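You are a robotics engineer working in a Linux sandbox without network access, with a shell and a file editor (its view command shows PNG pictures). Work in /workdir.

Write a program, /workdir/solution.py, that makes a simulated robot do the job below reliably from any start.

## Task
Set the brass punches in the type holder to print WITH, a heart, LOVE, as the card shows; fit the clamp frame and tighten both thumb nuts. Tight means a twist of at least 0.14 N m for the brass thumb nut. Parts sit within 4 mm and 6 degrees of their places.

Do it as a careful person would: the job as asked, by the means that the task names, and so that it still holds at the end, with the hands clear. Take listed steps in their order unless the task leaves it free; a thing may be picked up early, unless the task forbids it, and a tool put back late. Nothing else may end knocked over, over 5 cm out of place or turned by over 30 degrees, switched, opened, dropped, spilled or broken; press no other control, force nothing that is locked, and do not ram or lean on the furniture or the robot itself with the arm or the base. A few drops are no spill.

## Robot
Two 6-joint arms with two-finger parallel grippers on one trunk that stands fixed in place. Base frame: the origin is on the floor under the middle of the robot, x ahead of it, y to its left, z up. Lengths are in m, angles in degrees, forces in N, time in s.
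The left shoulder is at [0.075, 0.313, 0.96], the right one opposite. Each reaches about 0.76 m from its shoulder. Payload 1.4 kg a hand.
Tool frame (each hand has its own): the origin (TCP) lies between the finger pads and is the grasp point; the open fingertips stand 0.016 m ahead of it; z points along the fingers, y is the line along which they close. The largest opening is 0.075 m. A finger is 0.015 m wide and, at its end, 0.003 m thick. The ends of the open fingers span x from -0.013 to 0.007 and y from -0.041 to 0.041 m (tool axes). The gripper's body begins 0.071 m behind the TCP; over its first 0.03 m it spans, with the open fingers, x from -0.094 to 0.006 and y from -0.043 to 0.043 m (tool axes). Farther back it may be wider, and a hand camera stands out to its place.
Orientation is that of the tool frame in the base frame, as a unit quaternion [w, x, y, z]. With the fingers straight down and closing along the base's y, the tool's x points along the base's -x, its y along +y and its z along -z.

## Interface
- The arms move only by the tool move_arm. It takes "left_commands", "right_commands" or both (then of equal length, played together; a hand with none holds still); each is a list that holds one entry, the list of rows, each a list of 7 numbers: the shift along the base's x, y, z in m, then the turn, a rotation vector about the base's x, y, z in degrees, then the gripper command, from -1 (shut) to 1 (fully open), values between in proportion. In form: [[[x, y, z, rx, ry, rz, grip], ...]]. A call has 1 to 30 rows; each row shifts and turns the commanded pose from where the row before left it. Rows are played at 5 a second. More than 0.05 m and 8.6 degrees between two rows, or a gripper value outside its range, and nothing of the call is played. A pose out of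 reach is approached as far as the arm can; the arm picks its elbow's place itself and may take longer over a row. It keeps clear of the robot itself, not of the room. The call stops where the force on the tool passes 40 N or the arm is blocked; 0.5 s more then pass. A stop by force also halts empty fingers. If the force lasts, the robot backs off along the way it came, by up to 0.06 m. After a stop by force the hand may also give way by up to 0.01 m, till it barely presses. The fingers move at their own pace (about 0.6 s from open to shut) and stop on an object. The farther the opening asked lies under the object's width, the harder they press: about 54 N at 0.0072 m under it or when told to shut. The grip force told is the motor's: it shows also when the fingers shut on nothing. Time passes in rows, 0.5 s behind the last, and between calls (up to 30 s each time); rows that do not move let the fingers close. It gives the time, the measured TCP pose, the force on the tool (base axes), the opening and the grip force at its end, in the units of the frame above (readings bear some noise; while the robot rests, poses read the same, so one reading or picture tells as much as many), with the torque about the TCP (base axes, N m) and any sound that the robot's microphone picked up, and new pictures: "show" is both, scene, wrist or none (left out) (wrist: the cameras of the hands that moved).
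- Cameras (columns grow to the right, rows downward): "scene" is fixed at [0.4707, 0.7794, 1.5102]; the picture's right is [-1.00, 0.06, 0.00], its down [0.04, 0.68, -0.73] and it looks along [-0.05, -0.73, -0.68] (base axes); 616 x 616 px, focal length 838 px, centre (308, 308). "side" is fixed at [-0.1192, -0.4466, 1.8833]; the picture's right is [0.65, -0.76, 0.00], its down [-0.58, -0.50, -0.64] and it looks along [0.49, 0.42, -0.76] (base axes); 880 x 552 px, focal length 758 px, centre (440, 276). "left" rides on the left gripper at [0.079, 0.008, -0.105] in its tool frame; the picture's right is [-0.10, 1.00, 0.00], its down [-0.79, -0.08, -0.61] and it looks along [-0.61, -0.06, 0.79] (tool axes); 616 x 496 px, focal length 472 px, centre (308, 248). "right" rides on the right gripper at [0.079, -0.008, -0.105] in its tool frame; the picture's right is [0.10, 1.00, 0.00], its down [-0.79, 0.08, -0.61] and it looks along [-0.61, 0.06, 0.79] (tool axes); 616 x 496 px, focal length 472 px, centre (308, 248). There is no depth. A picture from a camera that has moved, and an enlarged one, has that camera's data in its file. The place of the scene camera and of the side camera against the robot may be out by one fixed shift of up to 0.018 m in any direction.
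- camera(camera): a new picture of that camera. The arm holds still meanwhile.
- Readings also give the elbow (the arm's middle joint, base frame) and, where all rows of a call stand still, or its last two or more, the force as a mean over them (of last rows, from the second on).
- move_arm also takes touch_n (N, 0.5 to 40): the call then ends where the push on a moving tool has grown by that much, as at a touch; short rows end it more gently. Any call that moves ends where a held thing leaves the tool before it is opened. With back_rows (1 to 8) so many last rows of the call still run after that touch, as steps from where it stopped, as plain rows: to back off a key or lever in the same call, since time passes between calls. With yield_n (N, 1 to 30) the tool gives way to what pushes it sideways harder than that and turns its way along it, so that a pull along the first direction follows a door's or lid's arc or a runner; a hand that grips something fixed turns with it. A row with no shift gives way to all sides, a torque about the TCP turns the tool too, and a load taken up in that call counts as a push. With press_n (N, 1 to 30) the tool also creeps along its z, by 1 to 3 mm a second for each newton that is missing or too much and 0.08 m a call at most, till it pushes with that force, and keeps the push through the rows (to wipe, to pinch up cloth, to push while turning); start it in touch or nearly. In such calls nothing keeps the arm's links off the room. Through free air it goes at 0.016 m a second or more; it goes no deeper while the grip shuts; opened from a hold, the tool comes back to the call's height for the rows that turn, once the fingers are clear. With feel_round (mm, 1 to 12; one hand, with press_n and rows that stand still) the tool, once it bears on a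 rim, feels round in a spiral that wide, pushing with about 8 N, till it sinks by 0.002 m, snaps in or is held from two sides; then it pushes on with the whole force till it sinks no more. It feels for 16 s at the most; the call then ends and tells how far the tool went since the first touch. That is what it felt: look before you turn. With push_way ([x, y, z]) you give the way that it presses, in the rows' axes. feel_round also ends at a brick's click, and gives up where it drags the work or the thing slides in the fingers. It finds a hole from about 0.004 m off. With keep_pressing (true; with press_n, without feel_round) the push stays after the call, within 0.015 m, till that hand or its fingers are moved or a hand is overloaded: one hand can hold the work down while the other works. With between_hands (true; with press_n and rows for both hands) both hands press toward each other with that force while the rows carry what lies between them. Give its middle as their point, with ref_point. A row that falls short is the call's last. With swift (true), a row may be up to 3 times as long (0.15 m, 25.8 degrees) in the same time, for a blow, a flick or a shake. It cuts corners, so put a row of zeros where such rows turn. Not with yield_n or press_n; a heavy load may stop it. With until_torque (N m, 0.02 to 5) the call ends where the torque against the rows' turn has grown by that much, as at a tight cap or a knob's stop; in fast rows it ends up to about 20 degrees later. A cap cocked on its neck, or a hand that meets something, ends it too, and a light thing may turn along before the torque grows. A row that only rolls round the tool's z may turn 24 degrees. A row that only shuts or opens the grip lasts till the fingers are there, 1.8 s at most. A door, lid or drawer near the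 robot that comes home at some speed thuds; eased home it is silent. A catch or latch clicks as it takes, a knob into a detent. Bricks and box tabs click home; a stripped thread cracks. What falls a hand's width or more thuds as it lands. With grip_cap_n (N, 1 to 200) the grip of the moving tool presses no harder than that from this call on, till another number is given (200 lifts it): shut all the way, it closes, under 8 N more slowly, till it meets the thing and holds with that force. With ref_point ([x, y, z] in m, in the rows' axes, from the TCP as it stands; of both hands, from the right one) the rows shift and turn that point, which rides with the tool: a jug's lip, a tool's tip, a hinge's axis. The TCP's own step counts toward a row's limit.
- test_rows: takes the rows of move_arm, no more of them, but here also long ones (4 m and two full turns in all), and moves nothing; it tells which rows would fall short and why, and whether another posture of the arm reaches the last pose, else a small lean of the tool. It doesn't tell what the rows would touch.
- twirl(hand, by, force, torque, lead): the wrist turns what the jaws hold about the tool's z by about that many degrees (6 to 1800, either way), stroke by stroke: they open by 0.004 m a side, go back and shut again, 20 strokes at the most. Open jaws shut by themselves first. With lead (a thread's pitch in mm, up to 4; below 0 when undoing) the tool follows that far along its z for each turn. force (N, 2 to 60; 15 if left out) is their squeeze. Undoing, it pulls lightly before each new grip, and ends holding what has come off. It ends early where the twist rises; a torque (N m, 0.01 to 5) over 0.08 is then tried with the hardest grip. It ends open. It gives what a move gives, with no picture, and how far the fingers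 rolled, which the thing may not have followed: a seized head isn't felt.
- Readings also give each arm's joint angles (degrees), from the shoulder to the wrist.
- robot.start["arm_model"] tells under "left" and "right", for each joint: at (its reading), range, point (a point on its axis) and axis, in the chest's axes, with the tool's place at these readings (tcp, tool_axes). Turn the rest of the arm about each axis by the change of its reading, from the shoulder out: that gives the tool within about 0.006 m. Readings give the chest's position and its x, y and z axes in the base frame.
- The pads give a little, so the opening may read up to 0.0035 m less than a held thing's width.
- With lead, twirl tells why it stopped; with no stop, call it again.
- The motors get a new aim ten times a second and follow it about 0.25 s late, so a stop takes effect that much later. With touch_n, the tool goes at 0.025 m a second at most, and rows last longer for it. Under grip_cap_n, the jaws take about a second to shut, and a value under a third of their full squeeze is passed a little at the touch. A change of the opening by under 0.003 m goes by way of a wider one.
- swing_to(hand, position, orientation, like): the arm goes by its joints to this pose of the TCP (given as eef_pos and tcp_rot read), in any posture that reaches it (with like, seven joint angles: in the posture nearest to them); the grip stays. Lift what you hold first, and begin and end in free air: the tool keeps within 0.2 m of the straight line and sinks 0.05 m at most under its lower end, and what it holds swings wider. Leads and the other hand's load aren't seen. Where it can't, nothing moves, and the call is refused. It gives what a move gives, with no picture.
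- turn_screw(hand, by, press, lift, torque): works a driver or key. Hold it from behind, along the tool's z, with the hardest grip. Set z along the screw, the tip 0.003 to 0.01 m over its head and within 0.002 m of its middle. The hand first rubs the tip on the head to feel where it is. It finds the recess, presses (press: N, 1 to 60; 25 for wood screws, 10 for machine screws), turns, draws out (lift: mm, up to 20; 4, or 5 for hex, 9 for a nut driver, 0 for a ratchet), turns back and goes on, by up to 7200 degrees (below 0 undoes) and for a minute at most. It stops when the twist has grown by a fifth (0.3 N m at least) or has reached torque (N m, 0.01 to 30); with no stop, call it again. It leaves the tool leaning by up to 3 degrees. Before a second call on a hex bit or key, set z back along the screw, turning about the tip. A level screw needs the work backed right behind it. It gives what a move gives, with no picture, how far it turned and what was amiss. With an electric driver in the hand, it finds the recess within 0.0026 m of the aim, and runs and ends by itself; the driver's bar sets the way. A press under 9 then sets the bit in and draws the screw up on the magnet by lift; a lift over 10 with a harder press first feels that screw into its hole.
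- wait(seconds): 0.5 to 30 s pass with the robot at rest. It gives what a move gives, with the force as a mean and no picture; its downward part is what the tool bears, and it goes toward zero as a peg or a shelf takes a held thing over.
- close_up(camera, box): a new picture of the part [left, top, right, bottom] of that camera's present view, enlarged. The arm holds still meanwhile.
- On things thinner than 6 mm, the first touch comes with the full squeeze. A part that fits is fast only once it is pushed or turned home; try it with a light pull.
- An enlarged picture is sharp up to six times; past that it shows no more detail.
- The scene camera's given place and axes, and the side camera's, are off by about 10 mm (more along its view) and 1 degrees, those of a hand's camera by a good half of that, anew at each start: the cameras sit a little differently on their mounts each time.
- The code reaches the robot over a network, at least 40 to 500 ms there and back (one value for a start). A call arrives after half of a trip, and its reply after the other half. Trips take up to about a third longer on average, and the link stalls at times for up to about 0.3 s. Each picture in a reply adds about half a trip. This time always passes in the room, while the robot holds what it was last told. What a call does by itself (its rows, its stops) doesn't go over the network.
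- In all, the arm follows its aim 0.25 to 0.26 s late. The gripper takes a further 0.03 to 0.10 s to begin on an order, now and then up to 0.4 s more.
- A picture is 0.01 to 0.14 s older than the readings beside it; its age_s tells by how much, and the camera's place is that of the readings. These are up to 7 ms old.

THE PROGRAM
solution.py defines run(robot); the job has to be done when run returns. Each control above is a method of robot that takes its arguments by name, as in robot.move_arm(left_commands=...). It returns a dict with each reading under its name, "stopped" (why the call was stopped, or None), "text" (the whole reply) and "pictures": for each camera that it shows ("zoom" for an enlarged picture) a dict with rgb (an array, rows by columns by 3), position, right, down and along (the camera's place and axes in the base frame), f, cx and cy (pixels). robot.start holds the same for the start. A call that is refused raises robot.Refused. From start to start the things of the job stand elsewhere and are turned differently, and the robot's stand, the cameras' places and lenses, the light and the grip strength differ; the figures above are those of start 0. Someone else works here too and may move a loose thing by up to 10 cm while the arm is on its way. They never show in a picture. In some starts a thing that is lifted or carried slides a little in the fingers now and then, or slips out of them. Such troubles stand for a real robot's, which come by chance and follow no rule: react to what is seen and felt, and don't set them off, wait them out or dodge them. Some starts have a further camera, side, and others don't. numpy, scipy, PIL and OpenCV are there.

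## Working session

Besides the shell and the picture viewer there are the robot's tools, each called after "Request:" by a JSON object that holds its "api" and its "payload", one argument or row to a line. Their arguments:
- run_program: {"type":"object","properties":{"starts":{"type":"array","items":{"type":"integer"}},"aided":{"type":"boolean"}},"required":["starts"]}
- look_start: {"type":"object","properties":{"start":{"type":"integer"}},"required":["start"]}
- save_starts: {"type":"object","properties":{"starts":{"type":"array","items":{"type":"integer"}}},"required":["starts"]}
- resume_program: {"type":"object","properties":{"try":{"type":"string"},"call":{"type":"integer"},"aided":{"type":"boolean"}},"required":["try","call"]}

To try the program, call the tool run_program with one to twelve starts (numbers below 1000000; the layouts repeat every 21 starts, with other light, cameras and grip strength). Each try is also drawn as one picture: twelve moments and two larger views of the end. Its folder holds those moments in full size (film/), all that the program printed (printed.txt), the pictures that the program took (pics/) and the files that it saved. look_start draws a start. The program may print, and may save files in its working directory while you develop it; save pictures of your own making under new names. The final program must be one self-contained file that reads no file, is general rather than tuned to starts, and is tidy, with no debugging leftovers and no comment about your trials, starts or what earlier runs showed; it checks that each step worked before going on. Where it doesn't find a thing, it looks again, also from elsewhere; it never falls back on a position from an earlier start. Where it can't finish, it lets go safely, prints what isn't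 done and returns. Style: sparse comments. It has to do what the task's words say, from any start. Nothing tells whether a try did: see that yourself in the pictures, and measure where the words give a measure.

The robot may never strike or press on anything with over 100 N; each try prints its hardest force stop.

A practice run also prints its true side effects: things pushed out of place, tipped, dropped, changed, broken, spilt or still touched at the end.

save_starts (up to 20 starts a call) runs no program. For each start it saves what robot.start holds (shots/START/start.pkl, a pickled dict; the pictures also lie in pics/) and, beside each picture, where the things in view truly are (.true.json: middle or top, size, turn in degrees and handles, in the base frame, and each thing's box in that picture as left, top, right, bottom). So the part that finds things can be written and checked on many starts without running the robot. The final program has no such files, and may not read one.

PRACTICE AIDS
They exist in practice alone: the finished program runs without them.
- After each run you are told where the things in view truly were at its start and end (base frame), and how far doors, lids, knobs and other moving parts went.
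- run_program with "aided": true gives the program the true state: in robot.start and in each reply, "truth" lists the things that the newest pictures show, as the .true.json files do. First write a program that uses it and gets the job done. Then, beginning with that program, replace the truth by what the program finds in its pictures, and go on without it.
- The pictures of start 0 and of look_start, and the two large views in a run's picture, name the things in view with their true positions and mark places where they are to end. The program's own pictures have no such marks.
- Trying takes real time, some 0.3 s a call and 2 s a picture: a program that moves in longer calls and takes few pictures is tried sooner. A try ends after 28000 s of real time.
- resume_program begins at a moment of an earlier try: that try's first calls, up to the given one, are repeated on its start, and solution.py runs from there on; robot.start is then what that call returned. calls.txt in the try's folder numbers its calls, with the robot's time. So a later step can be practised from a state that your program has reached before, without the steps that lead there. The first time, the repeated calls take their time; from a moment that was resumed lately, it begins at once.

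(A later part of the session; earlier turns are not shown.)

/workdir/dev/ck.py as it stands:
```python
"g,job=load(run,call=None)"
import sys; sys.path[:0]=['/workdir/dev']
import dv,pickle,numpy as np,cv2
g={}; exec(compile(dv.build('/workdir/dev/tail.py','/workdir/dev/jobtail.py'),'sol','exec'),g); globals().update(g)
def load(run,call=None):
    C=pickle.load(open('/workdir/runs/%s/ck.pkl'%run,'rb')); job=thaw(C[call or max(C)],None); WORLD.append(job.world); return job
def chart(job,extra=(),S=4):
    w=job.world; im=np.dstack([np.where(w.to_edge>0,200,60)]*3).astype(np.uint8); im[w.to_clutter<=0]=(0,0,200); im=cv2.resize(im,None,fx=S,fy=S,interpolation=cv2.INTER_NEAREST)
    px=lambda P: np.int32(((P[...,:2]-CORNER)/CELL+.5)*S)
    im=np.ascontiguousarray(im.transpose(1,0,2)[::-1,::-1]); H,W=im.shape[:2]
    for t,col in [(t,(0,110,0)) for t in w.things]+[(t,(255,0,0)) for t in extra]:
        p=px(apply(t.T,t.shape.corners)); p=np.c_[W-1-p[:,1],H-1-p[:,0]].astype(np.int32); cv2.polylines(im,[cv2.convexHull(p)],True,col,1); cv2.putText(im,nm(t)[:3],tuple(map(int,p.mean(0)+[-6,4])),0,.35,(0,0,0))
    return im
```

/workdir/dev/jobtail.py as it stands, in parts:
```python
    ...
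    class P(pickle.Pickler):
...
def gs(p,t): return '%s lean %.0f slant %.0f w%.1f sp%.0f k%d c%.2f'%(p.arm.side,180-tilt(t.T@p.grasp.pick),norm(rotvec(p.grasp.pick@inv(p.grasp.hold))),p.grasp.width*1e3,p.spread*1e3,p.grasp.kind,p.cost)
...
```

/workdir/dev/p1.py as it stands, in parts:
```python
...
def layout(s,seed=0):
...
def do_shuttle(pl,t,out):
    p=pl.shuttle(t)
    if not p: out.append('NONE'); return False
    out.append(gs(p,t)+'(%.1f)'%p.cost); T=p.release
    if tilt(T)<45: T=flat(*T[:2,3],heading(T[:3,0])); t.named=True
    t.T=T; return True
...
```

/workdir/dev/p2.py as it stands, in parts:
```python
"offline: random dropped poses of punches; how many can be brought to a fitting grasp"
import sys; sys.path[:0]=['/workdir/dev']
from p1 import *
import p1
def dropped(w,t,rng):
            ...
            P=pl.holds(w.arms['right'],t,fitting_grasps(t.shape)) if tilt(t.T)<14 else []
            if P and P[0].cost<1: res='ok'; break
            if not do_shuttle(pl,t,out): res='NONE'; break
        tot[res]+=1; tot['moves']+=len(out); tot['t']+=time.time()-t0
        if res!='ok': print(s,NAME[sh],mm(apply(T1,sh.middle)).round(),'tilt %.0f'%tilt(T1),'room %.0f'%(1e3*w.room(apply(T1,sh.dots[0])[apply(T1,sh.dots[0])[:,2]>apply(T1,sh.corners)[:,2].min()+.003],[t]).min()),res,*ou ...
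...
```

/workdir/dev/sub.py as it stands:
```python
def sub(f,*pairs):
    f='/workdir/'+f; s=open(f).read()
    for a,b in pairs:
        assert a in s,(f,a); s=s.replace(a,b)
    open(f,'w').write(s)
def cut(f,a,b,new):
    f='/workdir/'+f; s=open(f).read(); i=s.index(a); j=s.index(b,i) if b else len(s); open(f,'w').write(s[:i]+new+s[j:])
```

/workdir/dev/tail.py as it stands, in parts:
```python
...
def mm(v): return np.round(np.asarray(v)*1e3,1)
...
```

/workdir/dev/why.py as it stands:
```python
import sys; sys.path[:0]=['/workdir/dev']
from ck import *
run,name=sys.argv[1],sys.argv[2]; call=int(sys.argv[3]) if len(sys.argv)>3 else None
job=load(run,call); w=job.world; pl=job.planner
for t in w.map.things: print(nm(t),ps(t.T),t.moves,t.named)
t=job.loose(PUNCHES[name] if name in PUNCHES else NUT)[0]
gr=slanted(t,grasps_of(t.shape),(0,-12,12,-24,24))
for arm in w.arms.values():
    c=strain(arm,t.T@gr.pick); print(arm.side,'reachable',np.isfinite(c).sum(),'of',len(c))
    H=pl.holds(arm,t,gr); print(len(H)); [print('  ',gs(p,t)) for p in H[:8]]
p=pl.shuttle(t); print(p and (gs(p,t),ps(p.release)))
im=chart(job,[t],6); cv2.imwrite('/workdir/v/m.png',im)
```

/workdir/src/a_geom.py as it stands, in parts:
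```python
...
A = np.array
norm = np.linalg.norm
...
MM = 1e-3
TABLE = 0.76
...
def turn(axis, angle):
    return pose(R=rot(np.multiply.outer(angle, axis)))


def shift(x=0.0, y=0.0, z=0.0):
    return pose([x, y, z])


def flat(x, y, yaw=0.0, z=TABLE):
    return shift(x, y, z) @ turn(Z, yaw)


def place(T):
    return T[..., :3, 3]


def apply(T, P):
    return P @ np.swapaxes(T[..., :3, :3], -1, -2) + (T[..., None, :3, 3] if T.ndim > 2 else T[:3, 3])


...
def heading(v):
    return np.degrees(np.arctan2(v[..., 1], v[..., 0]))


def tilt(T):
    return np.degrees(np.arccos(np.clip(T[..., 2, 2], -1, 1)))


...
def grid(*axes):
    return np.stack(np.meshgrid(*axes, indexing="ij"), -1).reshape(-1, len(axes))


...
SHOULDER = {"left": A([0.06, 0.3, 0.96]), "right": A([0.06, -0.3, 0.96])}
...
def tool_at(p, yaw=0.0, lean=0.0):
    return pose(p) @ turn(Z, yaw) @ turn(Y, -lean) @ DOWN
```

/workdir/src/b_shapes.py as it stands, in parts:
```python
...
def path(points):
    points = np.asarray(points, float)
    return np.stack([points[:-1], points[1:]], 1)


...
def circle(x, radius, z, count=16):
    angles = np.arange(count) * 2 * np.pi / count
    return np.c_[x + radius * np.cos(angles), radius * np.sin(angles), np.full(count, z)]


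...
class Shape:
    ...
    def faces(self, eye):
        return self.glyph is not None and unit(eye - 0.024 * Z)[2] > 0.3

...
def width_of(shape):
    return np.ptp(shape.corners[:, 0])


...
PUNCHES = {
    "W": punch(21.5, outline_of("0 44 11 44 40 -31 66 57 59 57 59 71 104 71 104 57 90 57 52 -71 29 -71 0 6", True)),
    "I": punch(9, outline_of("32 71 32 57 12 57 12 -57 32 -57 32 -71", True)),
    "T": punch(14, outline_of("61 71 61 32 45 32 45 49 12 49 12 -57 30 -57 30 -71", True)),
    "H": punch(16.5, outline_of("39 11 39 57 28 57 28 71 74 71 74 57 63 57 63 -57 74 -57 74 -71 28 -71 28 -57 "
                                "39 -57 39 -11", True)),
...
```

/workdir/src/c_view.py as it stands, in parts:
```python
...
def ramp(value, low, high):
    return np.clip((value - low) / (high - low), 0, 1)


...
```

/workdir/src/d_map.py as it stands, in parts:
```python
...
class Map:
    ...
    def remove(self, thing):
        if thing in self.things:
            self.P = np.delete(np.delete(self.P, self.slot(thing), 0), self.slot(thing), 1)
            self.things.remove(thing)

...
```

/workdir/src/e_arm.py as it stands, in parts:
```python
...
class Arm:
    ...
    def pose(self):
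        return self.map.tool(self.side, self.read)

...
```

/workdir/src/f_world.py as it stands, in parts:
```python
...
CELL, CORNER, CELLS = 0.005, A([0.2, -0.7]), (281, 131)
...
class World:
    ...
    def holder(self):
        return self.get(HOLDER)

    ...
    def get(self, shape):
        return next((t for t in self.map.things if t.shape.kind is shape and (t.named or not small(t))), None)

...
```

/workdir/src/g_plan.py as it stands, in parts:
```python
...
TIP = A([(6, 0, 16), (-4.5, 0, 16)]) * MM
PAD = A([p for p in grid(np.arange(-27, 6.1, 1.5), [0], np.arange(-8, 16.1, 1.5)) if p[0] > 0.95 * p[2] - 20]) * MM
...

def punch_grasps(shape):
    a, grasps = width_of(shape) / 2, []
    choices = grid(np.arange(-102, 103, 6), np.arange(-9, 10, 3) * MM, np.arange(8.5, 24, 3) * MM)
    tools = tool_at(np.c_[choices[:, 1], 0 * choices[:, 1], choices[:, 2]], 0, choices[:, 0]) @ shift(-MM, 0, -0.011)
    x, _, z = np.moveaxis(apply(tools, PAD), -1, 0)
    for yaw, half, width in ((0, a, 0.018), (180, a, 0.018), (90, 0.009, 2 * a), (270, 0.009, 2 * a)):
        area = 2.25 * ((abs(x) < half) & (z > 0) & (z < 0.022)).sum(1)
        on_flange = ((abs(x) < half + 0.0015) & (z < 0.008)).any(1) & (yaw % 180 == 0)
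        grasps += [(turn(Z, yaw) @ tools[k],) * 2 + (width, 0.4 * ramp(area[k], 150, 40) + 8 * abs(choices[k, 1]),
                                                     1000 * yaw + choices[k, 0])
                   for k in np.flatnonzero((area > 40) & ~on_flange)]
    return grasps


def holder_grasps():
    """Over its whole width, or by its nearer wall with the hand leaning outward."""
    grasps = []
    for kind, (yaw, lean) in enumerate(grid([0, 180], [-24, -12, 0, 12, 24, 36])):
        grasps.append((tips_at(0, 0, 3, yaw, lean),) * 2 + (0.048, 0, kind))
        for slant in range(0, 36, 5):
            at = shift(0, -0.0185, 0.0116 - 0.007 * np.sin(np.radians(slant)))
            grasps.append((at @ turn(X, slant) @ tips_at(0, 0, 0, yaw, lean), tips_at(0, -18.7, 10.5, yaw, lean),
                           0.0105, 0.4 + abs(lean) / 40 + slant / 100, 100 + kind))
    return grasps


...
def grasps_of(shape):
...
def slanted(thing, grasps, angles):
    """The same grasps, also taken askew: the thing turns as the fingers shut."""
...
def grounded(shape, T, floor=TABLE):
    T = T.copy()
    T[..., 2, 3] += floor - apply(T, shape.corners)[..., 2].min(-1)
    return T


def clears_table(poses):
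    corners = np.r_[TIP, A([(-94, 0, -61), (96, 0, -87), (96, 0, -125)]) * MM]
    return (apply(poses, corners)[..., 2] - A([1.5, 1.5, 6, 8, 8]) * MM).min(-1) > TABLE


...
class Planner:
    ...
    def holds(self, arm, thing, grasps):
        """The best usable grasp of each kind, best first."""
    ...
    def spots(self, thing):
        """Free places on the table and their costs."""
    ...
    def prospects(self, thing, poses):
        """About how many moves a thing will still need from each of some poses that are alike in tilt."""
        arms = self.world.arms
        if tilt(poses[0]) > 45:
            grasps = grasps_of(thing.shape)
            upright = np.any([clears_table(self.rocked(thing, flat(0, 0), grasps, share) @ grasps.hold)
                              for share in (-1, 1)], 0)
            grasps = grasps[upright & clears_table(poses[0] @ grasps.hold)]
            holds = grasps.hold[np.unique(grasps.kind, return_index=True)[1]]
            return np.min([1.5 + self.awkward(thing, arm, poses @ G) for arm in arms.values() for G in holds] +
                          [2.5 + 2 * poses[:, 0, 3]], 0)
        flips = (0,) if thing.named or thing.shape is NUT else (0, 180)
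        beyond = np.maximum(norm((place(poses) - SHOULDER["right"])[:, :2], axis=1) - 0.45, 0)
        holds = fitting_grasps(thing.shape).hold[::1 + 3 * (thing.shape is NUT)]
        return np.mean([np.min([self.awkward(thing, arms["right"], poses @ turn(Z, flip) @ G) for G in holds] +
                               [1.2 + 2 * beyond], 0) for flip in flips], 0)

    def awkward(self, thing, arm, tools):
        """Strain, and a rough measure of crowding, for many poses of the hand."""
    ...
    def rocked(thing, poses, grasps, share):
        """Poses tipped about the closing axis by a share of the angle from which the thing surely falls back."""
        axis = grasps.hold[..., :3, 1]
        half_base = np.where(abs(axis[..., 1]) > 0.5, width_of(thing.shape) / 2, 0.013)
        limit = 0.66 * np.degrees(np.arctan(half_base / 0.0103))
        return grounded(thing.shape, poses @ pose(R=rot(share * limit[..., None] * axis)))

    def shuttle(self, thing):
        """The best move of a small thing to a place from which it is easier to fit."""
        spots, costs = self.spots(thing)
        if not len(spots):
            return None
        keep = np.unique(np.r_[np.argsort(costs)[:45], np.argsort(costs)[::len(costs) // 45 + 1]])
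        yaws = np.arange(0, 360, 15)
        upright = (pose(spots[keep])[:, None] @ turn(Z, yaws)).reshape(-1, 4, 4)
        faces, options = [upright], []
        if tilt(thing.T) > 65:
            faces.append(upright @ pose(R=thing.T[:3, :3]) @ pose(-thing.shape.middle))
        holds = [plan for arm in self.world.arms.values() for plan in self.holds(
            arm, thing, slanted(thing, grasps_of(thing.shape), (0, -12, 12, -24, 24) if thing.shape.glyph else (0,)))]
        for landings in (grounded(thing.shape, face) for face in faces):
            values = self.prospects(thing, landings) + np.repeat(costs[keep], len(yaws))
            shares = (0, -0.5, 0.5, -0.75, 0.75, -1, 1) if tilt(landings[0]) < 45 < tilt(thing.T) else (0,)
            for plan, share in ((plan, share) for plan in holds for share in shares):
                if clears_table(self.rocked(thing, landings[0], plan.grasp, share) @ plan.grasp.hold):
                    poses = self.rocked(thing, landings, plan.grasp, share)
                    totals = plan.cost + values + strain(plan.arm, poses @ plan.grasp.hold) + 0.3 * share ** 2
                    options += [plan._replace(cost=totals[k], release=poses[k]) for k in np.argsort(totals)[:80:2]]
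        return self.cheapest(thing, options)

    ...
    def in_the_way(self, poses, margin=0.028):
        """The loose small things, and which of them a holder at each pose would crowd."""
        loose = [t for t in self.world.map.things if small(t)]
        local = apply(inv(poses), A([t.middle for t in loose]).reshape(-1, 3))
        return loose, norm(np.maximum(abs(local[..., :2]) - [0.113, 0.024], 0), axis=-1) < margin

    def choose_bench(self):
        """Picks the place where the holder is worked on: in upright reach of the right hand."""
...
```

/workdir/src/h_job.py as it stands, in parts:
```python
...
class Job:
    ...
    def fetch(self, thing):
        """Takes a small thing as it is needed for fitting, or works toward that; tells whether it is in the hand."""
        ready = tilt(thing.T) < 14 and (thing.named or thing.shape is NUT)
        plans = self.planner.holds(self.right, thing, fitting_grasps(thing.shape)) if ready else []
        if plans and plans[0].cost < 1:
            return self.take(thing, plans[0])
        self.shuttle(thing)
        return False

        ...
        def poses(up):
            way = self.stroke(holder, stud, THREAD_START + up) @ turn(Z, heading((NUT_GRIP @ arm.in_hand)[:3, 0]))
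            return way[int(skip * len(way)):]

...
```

```bash
cd /workdir && sed -i 's/^import p1$/mm=lambda v: np.round(A(v)*1e3,1)/' dev/p2.py; export OMP_NUM_THREADS=1 OPENBLAS_NUM_THREADS=1; (timeout 400 python dev/p2.py 6 0 2 4 6 8 10 12 14 16 18 > /tmp/a.txt & timeout 400 python dev/p2.py 6 1 3 5 7 9 11 13 15 17 19 20 > /tmp/b.txt; wait); cat /tmp/a.txt /tmp/b.txt | cut -c1-150
```

```text
0 V [516. -80. 768.] tilt 90 room 3 NONE NONE
0 L [654. -99. 771.] tilt 104 room 30 NONE NONE
0 O [622.  94. 769.] tilt 90 room 10 NONE NONE
0 heart [646.  20. 771.] tilt 104 room 30 NONE NONE
0 H [617.  -0. 771.] tilt 180 room 16 NONE NONE
0 heart [646. 107. 771.] tilt 104 room 0 NONE NONE
2 I [601.  52. 764.] tilt 90 room 0 NONE NONE
2 T [479. 312. 771.] tilt 104 room 24 LOOP l2°(1.9) l2°(1.9) l2°(1.9) l2°(1.9) l2°(1.9)
4 I [450. 188. 771.] tilt 180 room 30 NONE NONE
6 H [552. 138. 771.] tilt 180 room 5 NONE NONE
6 L [598.  53. 766.] tilt 90 room 3 NONE NONE
6 I [ 521. -105.  771.] tilt 104 room 3 NONE NONE
6 E [ 629. -130.  771.] tilt 180 room 30 NONE NONE
8 E [345.  47. 766.] tilt 90 room 3 NONE NONE
8 E [346.  20. 766.] tilt 90 room -0 NONE NONE
10 E [567.  63. 771.] tilt 180 room 4 NONE NONE
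10 W [353.  45. 771.] tilt 104 room 0 NONE NONE
12 L [ 644. -105.  766.] tilt 90 room 30 NONE NONE
12 T [643.  38. 771.] tilt 104 room 22 LOOP l38°(2.5) l2°(1.9) l2°(1.9) l2°(1.9) l2°(1.9)
12 E [630. 147. 766.] tilt 90 room 5 NONE NONE
14 I [568. -35. 764.] tilt 90 room 1 NONE NONE
14 E [ 415. -212.  771.] tilt 180 room -0 NONE NONE
16 V [440.  98. 768.] tilt 90 room 4 LOOP l12°(2.5) l0°(1.8) l0°(1.8) l0°(1.8) l0°(1.8)
16 E [400. 373. 766.] tilt 90 room 5 LOOP l12°(2.3) l6°(2.0) l6°(2.0) l6°(2.0) l6°(2.0)
16 I [646. -56. 764.] tilt 90 room 30 NONE NONE
16 I [430. 362. 764.] tilt 90 room 2 LOOP l36°(2.9) l0°(2.1) l0°(2.1) l0°(2.1) l0°(2.1)
18 V [353. 140. 768.] tilt 90 room 4 NONE NONE
{'NONE': 22, 'moves': 93, 't': 64.78722882270813, 'ok': 31, 'LOOP': 5}
1 heart [513.   5. 768.] tilt 90 room 1 NONE NONE
1 O [304. 137. 771.] tilt 180 room 3 NONE NONE
3 V [460. 251. 771.] tilt 104 room 3 LOOP l8°(1.9) l2°(1.9) l2°(1.9) l2°(1.9) l2°(1.9)
3 T [647.  -8. 771.] tilt 104 room 30 LOOP l44°(2.8) l2°(1.9) l2°(1.9) l2°(1.9) l2°(1.9)
3 E [562.  -1. 771.] tilt 104 room 9 NONE NONE
3 O [591. 257. 771.] tilt 104 room 16 NONE NONE
5 O [505. 248. 771.] tilt 104 room 17 LOOP l2°(1.9) l2°(1.9) l2°(1.9) l2°(1.9) l2°(1.9)
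5 O [684. 262. 769.] tilt 90 room 16 NONE NONE
5 V [475. 232. 768.] tilt 90 room 16 LOOP l0°(1.9) l0°(1.9) l0°(1.9) l0°(1.9) l0°(1.9)
5 O [533. 197. 769.] tilt 90 room 1 LOOP l0°(2.7) l0°(1.9) l0°(1.9) l0°(1.9) l0°(1.9)
7 E [542. 295. 771.] tilt 104 room 30 LOOP l2°(2.0) l2°(1.8) l2°(1.8) l2°(1.8) l2°(1.8)
9 H [453. 197. 771.] tilt 180 room 1 NONE NONE
9 L [ 396. -131.  771.] tilt 180 room 11 NONE NONE
9 W [578. -34. 771.] tilt 90 room 30 NONE NONE
9 L [ 567. -187.  766.] tilt 90 room 30 LOOP r12°(2.0) r24°(2.0) r24°(2.0) r24°(2.0) r24°(2.0)
11 I [589. -15. 764.] tilt 90 room 30 NONE NONE
11 L [523.  51. 771.] tilt 180 room 15 NONE NONE
13 E [ 445. -146.  771.] tilt 180 room 26 NONE NONE
13 heart [293. 152. 771.] tilt 180 room 7 NONE NONE
13 heart [436. 259. 771.] tilt 180 room 1 NONE NONE
17 O [ 658. -232.  771.] tilt 104 room 30 NONE NONE
17 L [452. -95. 766.] tilt 90 room 1 LOOP r18°(2.5) r24°(2.0) r24°(2.0) r24°(2.0) r24°(2.0)
17 L [611. 172. 766.] tilt 90 room 4 NONE NONE
17 W [572. 145. 771.] tilt 90 room -0 NONE NONE
{'NONE': 16, 'moves': 93, 't': 63.50921082496643, 'ok': 30, 'LOOP': 8}
```

```bash
cd /workdir && grep -n "def recognise" -B12 -A42 src/c_view.py; grep -n "def tool_at" -A10 src/a_geom.py; grep -n "def tilt" -A3 src/a_geom.py
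```

```text
265-        options = [(*read_letter(view, Thing(shape, fit.T @ turn(Z, flip)), slack=(14, 5)), shape)
266-                   for shape in PUNCHES.values() for flip in (0, 180)]
267-    else:
268-        options = [(-abs(width_of(shape) - width_of(fit.shape)), fit.T, shape) for shape in PUNCHES.values()]
269-    options.sort(key=lambda o: -o[0])
270-    return polished(view, best_of(Fit(view, shape, T, 0.0012) for _, T, shape in options[:5]))
271-
272-
273-def believable(fit):
274-    return (fit.letter > 0.85 and fit.support > 0.45) or (fit.support > 0.62 and fit.tint > 0.7 and fit.share > 0.6)
275-
276-
277:def recognise(view, at, radius=0.02):
278-    """The nut or punch that shows best near a place."""
279-    best = Fit(view, *search(view, [(NUT, resting(NUT, np.eye(3), at))], at, radius, MM)[0][1:])
280-    stages = (([0 * X], 180), ([90 * Y, 104 * X, 32 * X, 32 * Y], 360),
281-              ([23 * (X + Y), 23 * (X - Y), 60 * X, 60 * Y], 360))
282-    for tilts, turns in stages:
283-        if believable(best) and best.support > 0.62 and (best.shape is NUT or best.letter > 0.88 or tilt(best.T) > 75):
284-            break
285-        found = search(view, punch_guesses(at, tilts, turns), at, radius, MM)[:14]
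286-        fits = sorted((Fit(view, shape, T, letter=False) for _, shape, T in found), key=lambda f: -f.score)
287-        best = best_of([best] + [name_punch(view, fit) for fit in fits[:2]])
288-    return best
289-
290-
291-def refit(view, shape, poses, radius, but, freedom):
292-    """The best fit of a shape within a radius of some poses that share a place."""
293-    cell = np.clip(radius / 40, MM, 3 * MM)
294-    found = search(view, [(shape, T) for T in poses], apply(poses[0], shape.middle), radius, cell)
295-    starts = [pose(view.eye + (place(T) - view.eye) * k, T[:3, :3]) for _, _, T in found[:2 + 2 * (radius > 0.05)]
296-              for k in ((0.97, 1, 1.03) if freedom[2] > 0.007 and shape.radius > 0.05 else (1,))]
297-    starts += poses[:1] + by_letter(view, shape, poses[0], but)
298-    return best_of(Fit(view, shape, T, 2 * cell, but, freedom=freedom) for T in starts)
299-
300-
301-def find_fingers(view, opening):
302-    """Fits the dark fingertips in a view whose camera is given in the tool's frame."""
303-    shape = gripper(opening)
304-    P, pieces = shape.dots
305-    across = unit(np.cross(P - view.eye, pieces)) * np.sign(P[:, 1:2]) * 0.0012
306-    offsets = grid(*[np.arange(-0.0165, 0.017, 0.0015)] * 3)
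307-    shade = blur(np.sqrt(view.light), 1.5)
308-    outside, inside = (sample(shade, view.project(offsets[:, None] + (P + k * across)[::2])) for k in (1, -1))
309-    best = offsets[(outside - inside).mean(1).argmax()]
310-    return Fit(view, shape, pose(best), freedom=np.repeat([0.05, 0.008], 3))
311-
312-
124:def tool_at(p, yaw=0.0, lean=0.0):
125-    return pose(p) @ turn(Z, yaw) @ turn(Y, -lean) @ DOWN
126-
127-
67:def tilt(T):
68-    return np.degrees(np.arccos(np.clip(T[..., 2, 2], -1, 1)))
69-
70-
```

```bash
cd /workdir && python - <<'E'
import sys; sys.path[:0]=['/workdir/dev']
from sub import sub,cut
cut('src/g_plan.py','def punch_grasps','def holder_grasps','''def pad_grasps(frame, leans, heights, half, low, high):
    """Tools that close along a frame's y, their leans, and the points of their pads that lie on a face there."""
    choices = grid(leans, np.arange(-9, 10, 3) * MM, heights * MM)
    tools = tool_at(np.c_[choices[:, 1], 0 * choices[:, 1], choices[:, 2]], 0, choices[:, 0]) @ shift(-MM, 0, -0.011)
    x, _, z = np.moveaxis(apply(tools, PAD), -1, 0)
    area = 2.25 * ((abs(x) < half) & (z > low) & (z < high)).sum(1)
    return frame @ tools, choices[:, 0], 0.4 * ramp(area, 150, 40) + 8 * abs(choices[:, 1]), area > 40


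def punch_grasps(shape):
    """By the flanks or the sides of its body, or, for one that lies, from end to end."""
    a, grasps = width_of(shape) / 2, []
    for yaw, half, width in ((0, a, 0.018), (180, a, 0.018), (90, 0.009, 2 * a), (270, 0.009, 2 * a)):
        tools, leans, costs, firm = pad_grasps(turn(Z, yaw), np.arange(-102, 103, 6), np.arange(8.5, 24, 3),
                                               half, 0, 0.022)
        x, _, z = np.moveaxis(apply(tools, PAD), -1, 0)
        firm &= ~((abs(x) < half + 0.0015) & (z < 0.008)).any(1) | (yaw % 180 > 0)
        grasps += [(tools[k], tools[k], width, costs[k], 1000 * yaw + leans[k]) for k in np.flatnonzero(firm)]
    for yaw, half, depth in ((0, a, 0.007), (180, a, 0.007), (90, 0.007, a), (270, 0.007, a)):
        tools, leans, costs, firm = pad_grasps(shift(z=0.012) @ turn(Z, yaw) @ turn(X, 90), np.arange(-42, 43, 6),
                                               np.arange(-8.5, 3, 2), half, -depth, depth)
        grasps += [(tools[k], tools[k], 0.024, costs[k] + 0.2, 1000 * (yaw + 1) + leans[k])
                   for k in np.flatnonzero(firm)]
    return grasps


''')
sub('src/g_plan.py',
("""    corners = np.r_[TIP, A([(-94, 0, -61), (96, 0, -87), (96, 0, -125)]) * MM]
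    return (apply(poses, corners)[..., 2] - A([1.5, 1.5, 6, 8, 8]) * MM).min(-1) > TABLE
""","""    corners = np.r_[TIP, A([(-94, 0, -61), (96, 0, -87), (96, 0, -125), (0, -43, -61), (0, 43, -61)]) * MM]
    return (apply(poses, corners)[..., 2] - A([1.5, 1.5, 6, 8, 8, 6, 6]) * MM).min(-1) > TABLE
"""),
("""[1.5 + self.awkward(thing, arm, poses @ G) for arm in arms.values() for G in holds] +
                          [2.5 + 2 * poses[:, 0, 3]], 0)""","""[3.2 + self.awkward(thing, arm, poses @ G) for arm in arms.values() for G in holds] +
                          [4.5 + 2 * poses[:, 0, 3]], 0)"""),
("""        if tilt(thing.T) > 65:
            faces.append(upright @ pose(R=thing.T[:3, :3]) @ pose(-thing.shape.middle))
""","""        lying = [turn(Y, 90), turn(Y, -90)] if tilt(thing.T) > 135 else [pose(R=thing.T[:3, :3])] * (tilt(thing.T) > 65)
        faces += [upright @ face @ pose(-thing.shape.middle) for face in lying]
"""),
("""if tilt(landings[0]) < 45 < tilt(thing.T) else (0,)""","""if tilt(thing.T) - tilt(landings[0]) > 45 else (0,)"""),
)
E
sed -i 's/ if tilt(thing.T) > 135 else \[pose(R=thing.T\[:3, :3\])\] \* (tilt(thing.T) > 65)/ if tilt(thing.T) > 135 else [pose(R=thing.T[:3, :3])] * int(tilt(thing.T) > 65)/' src/g_plan.py
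export OMP_NUM_THREADS=1 OPENBLAS_NUM_THREADS=1; python dev/why.py 034_start40 heart | tail -8;  python dev/why.py 034_start41 V | tail -8; (timeout 400 python dev/p2.py 6 0 2 4 6 8 10 12 14 16 18 > /tmp/a.txt & timeout 400 python dev/p2.py 6 1 3 5 7 9 11 13 15 17 19 20 > /tmp/b.txt; wait); cat /tmp/a.txt /tmp/b.txt | cut -c1-150
```

```text
left reachable 43 of 32240
3
   left lean 30 slant 24 w24.0 sp41 k271030 c1.51
   left lean 42 slant 12 w24.0 sp39 k271042 c1.66
   left lean 36 slant 24 w24.0 sp41 k271036 c1.66
right reachable 0 of 32240
0
('left lean 30 slant 24 w24.0 sp41 k271030 c5.00', '[499.4  38.6 767.5] yaw 83.7 tilt 90.0')
   left lean 6 slant 0 w24.0 sp36 k90994 c0.75
right reachable 144 of 32240
4
   right lean 30 slant 0 w24.0 sp36 k91030 c0.87
   right lean 36 slant 0 w24.0 sp36 k91036 c0.97
   right lean 42 slant 0 w24.0 sp31 k91042 c1.08
   right lean 48 slant 0 w24.0 sp36 k958 c1.18
('left lean 12 slant 0 w24.0 sp36 k91012 c4.03', '[390.   82.4 767.5] yaw 87.1 tilt 90.1')
0 V [516. -80. 768.] tilt 90 room 3 NONE NONE
0 L [654. -99. 771.] tilt 104 room 30 NONE NONE
0 O [622.  94. 769.] tilt 90 room 10 NONE NONE
0 heart [646.  20. 771.] tilt 104 room 30 NONE NONE
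0 H [617.  -0. 771.] tilt 180 room 16 NONE NONE
2 I [601.  52. 764.] tilt 90 room 0 NONE NONE
4 I [450. 188. 771.] tilt 180 room 30 NONE NONE
6 H [552. 138. 771.] tilt 180 room 5 NONE NONE
6 L [598.  53. 766.] tilt 90 room 3 NONE NONE
6 E [ 629. -130.  771.] tilt 180 room 30 NONE NONE
8 E [346.  20. 766.] tilt 90 room -0 NONE NONE
10 E [567.  63. 771.] tilt 180 room 4 NONE NONE
12 L [ 644. -105.  766.] tilt 90 room 30 NONE NONE
12 E [630. 147. 766.] tilt 90 room 5 NONE NONE
14 I [568. -35. 764.] tilt 90 room 1 NONE NONE
14 E [ 415. -212.  771.] tilt 180 room -0 NONE NONE
16 I [646. -56. 764.] tilt 90 room 30 NONE NONE
{'NONE': 17, 'moves': 83, 't': 50.33424472808838, 'ok': 41}
1 O [304. 137. 771.] tilt 180 room 3 NONE NONE
3 V [460. 251. 771.] tilt 104 room 3 LOOP l44°(2.5) l36°(2.1) r36°(1.9) r18°(1.7) r18°(1.7)
3 T [647.  -8. 771.] tilt 104 room 30 LOOP l44°(3.2) l36°(2.1) r36°(1.9) r18°(1.7) r18°(1.7)
3 E [562.  -1. 771.] tilt 104 room 9 NONE NONE
5 O [684. 262. 769.] tilt 90 room 16 NONE NONE
5 V [475. 232. 768.] tilt 90 room 16 LOOP l0°(3.6) l18°(2.6) l0°(2.1) l0°(2.1) l0°(2.1)
9 H [453. 197. 771.] tilt 180 room 1 NONE NONE
9 L [ 396. -131.  771.] tilt 180 room 11 NONE NONE
11 I [589. -15. 764.] tilt 90 room 30 NONE NONE
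11 L [523.  51. 771.] tilt 180 room 15 NONE NONE
13 E [ 445. -146.  771.] tilt 180 room 26 NONE NONE
13 heart [293. 152. 771.] tilt 180 room 7 NONE NONE
13 heart [436. 259. 771.] tilt 180 room 1 NONE NONE
17 O [ 658. -232.  771.] tilt 104 room 30 NONE NONE
17 L [452. -95. 766.] tilt 90 room 1 LOOP r42°s12(3.0) r18°(1.6) r18°(1.6) r18°(1.6) r18°(1.6)
17 L [611. 172. 766.] tilt 90 room 4 NONE NONE
17 W [572. 145. 771.] tilt 90 room -0 NONE NONE
{'ok': 37, 'moves': 86, 't': 51.73226308822632, 'NONE': 13, 'LOOP': 4}
```

```bash
cd /workdir && cat > dev/p3.py <<'E'
import sys; sys.path[:0]=['/workdir/dev']
from p2 import *
import cv2
def chart(w,extra=(),pts=(),S=4):
    im=np.dstack([np.where(w.to_edge>0,200,60)]*3).astype(np.uint8); im[w.to_clutter<=0]=(0,0,200); im=cv2.resize(im,None,fx=S,fy=S,interpolation=cv2.INTER_NEAREST)
    px=lambda P: np.int32(((P[...,:2]-CORNER)/CELL+.5)*S)
    im=np.ascontiguousarray(im.transpose(1,0,2)[::-1,::-1]); H,W=im.shape[:2]
    for t,col in [(t,(0,110,0)) for t in w.things]+[(t,(255,0,0)) for t in extra]:
        p=px(apply(t.T,t.shape.corners)); p=np.c_[W-1-p[:,1],H-1-p[:,0]].astype(np.int32); cv2.polylines(im,[cv2.convexHull(p)],True,col,1)
    for p,c in pts:
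        p=px(p); cv2.circle(im,(int(W-1-p[1]),int(H-1-p[0])),2,c,-1)
    return im[100:420]
ims=[]
for s in map(int,sys.argv[1:]):
    w=layout(s); pl=Planner(w); pl.choose_bench()
    loose,m=pl.in_the_way(pl.bench.T[None])
    for t,k in zip(loose,m[0]):
        if k: w.map.remove(t)
    w.holder.T=pl.bench.T; t=w.get(PUNCHES['V']); P,c=pl.spots(t)
    v=pl.prospects(t,(pose(P-.003*Z)[:,None]@turn(Z,np.arange(0,360,15))).reshape(-1,4,4)).reshape(len(P),-1)
    print(s,len(P),(v.min(1)<1).sum(),(v<1).sum())
    ims.append(chart(w,[t],[(p,(0,200,0) if q<1 else (0,0,0)) for p,q in zip(P,v.min(1))]))
cv2.imwrite('/workdir/v/m.png',np.concatenate(ims))
E
python dev/p3.py 3 5 17
```

```text
3 593 48 361
5 697 55 548Traceback (most recent call last):
  File "/workdir/dev/p3.py", line 20, in <module>
    v=pl.prospects(t,(pose(P-.003*Z)[:,None]@turn(Z,np.arange(0,360,15))).reshape(-1,4,4)).reshape(len(P),-1)
      ~~~~~~~~~~~~^^^^^^^^^^^^^^^^^^^^^^^^^^^^^^^^^^^^^^^^^^^^^^^^^^^^^^^^^^^^^^^^^^^^^^^^
  File "sol", line 1436, in prospects
AttributeError: 'NoneType' object has no attribute 'named'
```

View /workdir/v/m.png

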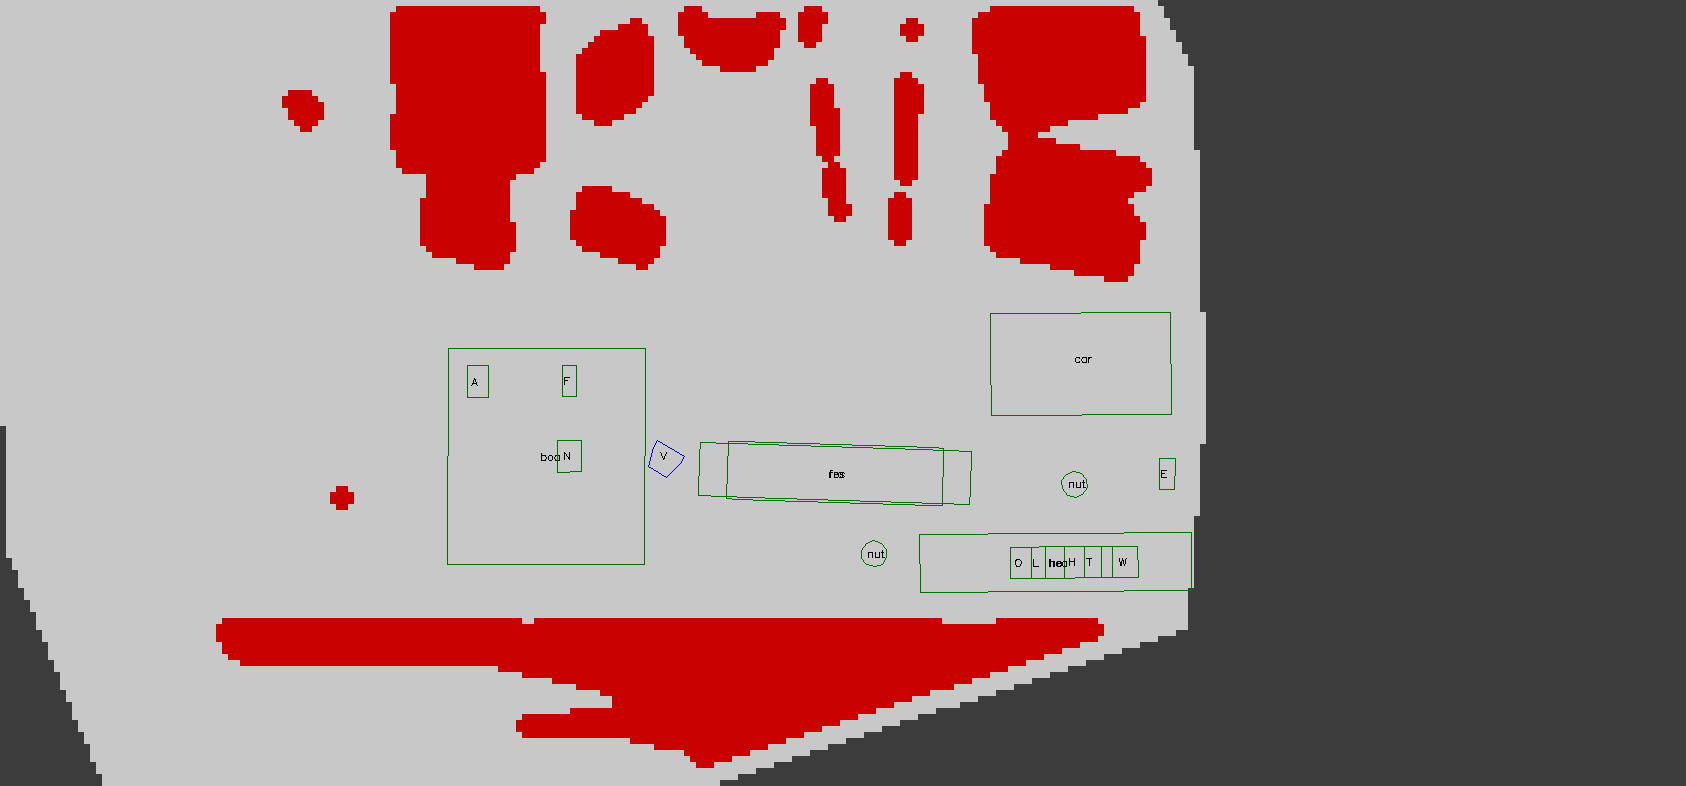

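```bash
cd /workdir && python - <<'E'
import re
s=open('/workdir/dev/p2.py').read()
s=s.replace("            if P and P[0].cost<1: res='ok'; break\n","            if P and P[0].cost<1: res='ok'; break\n            if tilt(t.T)<14 and len(out)>3: out.append('%s %.0f f%s'%(mm(place(t.T)[:2]),heading(t.T[:3,0]),'%.2f'%P[0].cost if P else '-'))\n")
open('/workdir/dev/p2.py','w').write(s)
E
export OMP_NUM_THREADS=1 OPENBLAS_NUM_THREADS=1; python dev/p2.py 6 3 5 17 | grep LOOP
```

```text
3 V [460. 251. 771.] tilt 104 room 3 LOOP l44°(2.5) l36°(2.1) r36°(1.9) r18°(1.7) [ 580. -149.] -90 f- r18°(1.7)
3 T [647.  -8. 771.] tilt 104 room 30 LOOP l44°(3.2) l36°(2.1) r36°(1.9) r18°(1.7) [ 580. -149.] -90 f- r18°(1.7)
5 V [475. 232. 768.] tilt 90 room 16 LOOP l0°(3.6) l18°(2.6) l0°(2.1) l0°(2.1) [481. 258.] -75 f- l0°(2.1)
17 L [452. -95. 766.] tilt 90 room 1 LOOP r42°s12(3.0) r18°(1.6) r18°(1.6) r18°(1.6) [ 602. -259.] 90 f- r18°(1.6)
{'LOOP': 4, 'moves': 45, 't': 20.70006012916565, 'NONE': 5, 'ok': 9}
```

```bash
cd /workdir && python - <<'E'
import sys; sys.path[:0]=['/workdir/dev']
from sub import sub,cut
sub('src/g_plan.py',
("""        keep = np.unique(np.r_[np.argsort(costs)[:45], np.argsort(costs)[::len(costs) // 45 + 1]])
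""","""        order = np.argsort(costs)
        handy = order[norm((spots[order] - SHOULDER["right"])[:, :2], axis=1) < 0.51]
        keep = np.unique(np.r_[order[:25], order[::len(order) // 40 + 1], handy[:15], handy[::len(handy) // 40 + 1]])
"""),
("""np.arange(-102, 103, 6), np.arange(8.5, 24, 3),
                                               half, 0, 0.022)""","""np.arange(-174, 181, 6), np.arange(2.5, 24, 3),
                                               half, 0, 0.022)"""),
("""[turn(Y, 90), turn(Y, -90)] if""","""[turn(X, 104), turn(X, -104)] if"""))
sub('src/h_job.py',("plans[0].cost < 1:","plans[0].cost < 1 + 0.2 * max(0, thing.moves - 1):"))
E
export OMP_NUM_THREADS=1 OPENBLAS_NUM_THREADS=1; (timeout 400 python dev/p2.py 6 0 2 4 6 8 10 12 14 16 18 > /tmp/a.txt & timeout 400 python dev/p2.py 6 1 3 5 7 9 11 13 15 17 19 20 > /tmp/b.txt; wait); cat /tmp/a.txt /tmp/b.txt | cut -c1-150
```

```text
0 V [516. -80. 768.] tilt 90 room 3 NONE NONE
0 L [654. -99. 771.] tilt 104 room 30 NONE NONE
2 I [601.  52. 764.] tilt 90 room 0 NONE NONE
8 E [346.  20. 766.] tilt 90 room -0 NONE NONE
12 L [ 644. -105.  766.] tilt 90 room 30 NONE NONE
12 E [630. 147. 766.] tilt 90 room 5 NONE NONE
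14 I [568. -35. 764.] tilt 90 room 1 NONE NONE
14 E [ 415. -212.  771.] tilt 180 room -0 NONE NONE
16 I [646. -56. 764.] tilt 90 room 30 NONE NONE
{'NONE': 9, 'moves': 84, 't': 72.17934203147888, 'ok': 49}
13 heart [293. 152. 771.] tilt 180 room 7 LOOP r30°(3.5) r1°(3.4) r1°(3.4) r1°(3.4) r1°(3.4)
13 heart [436. 259. 771.] tilt 180 room 1 LOOP l36°(4.0) r7°(3.4) r1°(3.4) r1°(3.4) r1°(3.4)
17 L [611. 172. 766.] tilt 90 room 4 NONE NONE
{'ok': 51, 'moves': 85, 't': 79.25355958938599, 'LOOP': 2, 'NONE': 1}
```

```bash
cd /workdir && cat > dev/p4.py <<'E'
import sys; sys.path[:0]=['/workdir/dev']
from p2 import *
w=layout(13); pl=Planner(w); pl.choose_bench()
loose,m=pl.in_the_way(pl.bench.T[None])
for t,k in zip(loose,m[0]):
    if k: w.map.remove(t)
w.holder.T=pl.bench.T; t=w.get(PUNCHES['heart'])
t.T=grounded(t.shape,pose([.293,.152,0])@turn(Z,40)@turn(X,180))
for _ in range(3):
    out=[]; do_shuttle(pl,t,out); print(out,mm(place(t.T)),tilt(t.T),heading(t.T[:3,0]))
for arm in w.arms.values():
    for p in pl.holds(arm,t,slanted(t,grasps_of(t.shape),(0,-12,12))):
        ok=[s for s in (0,-.5,.5,-.75,.75,-1,1) if clears_table(pl.rocked(t,flat(0,0),p.grasp,s)@p.grasp.hold)]
        if p.grasp.kind//1000 in (89,90,269,270): print(gs(p,t),p.grasp.kind,'%.2f'%p.cost,ok,mm(place(p.grasp.hold@shift(z=.016))))
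E
python dev/p4.py
```

```text
['r30°(3.6)'] [453.7 -51.8 779.1] 121.0312814848979 29.999999999999993
['r1°(3.4)'] [456.6 -51.9 779.1] 121.0312814848979 14.999999999999993
['r1°(3.4)'] [456.6 -51.9 779.1] 121.0312814848979 14.999999999999993
l17° 270138 0.07 [] [-0.  -2.6  9.9]
l23° 270144 0.09 [] [-0.  -2.1 10.1]
l29° 270150 0.11 [] [-0.  -1.6 10.3]
l35° 270156 0.13 [] [-0.  -1.1 10.5]
l41° 270162 0.17 [] [-0.  -0.6 10.6]
l11° 270132 0.26 [] [ -0.  -12.    6.6]
l47° 270168 0.37 [] [ 0.   2.9 13.6]
r1° 89880 0.00 [] [-0.  -4.8  7.1]
r1° 270120 0.00 [] [-0.  -3.8  5.9]
r5° 89874 0.00 [] [-0.  -4.6 13.6]
r5° 270126 0.00 [] [-0.  -3.5  6.2]
r7° 270114 0.00 [] [-0.  -4.2 17.4]
r7° 89886 0.00 [] [-0.  -5.  21.6]
r11° 89868 0.01 [] [-0.  -4.4 23.1]
r13° 89892 0.01 [] [-0.  -5.1 15.1]
r13° 270108 0.01 [] [-0.  -4.4  5. ]
r19° 89898 0.03 [] [-0.  -5.1  5.6]
r11° 270132 0.03 [] [-0.  -3.  24.6]
r19° 270102 0.03 [] [-0.  -4.7  7.5]
r17° 89862 0.08 [] [-0.  -4.1 23.5]
r17° 270138 0.11 [] [-0.  -2.6 24.9]
r23° 270144 0.20 [] [-0.  -2.1 25.1]
r23° 89856 0.27 [] [-0.  -0.7 27. ]
r29° 270150 0.30 [] [-0.  -1.6 25.3]
r29°s12 89850 0.60 [] [-0.  -0.4 24.3]
r35°s12 270156 0.62 [] [-0.  -1.1 25.5]
r41°s12 270162 0.75 [] [-0.  -0.6 22.6]
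r35°s12 89844 1.02 [] [ 0.   6.1 27.7]
r47°s12 270168 1.10 [] [ 0.   5.9 19.6]
```

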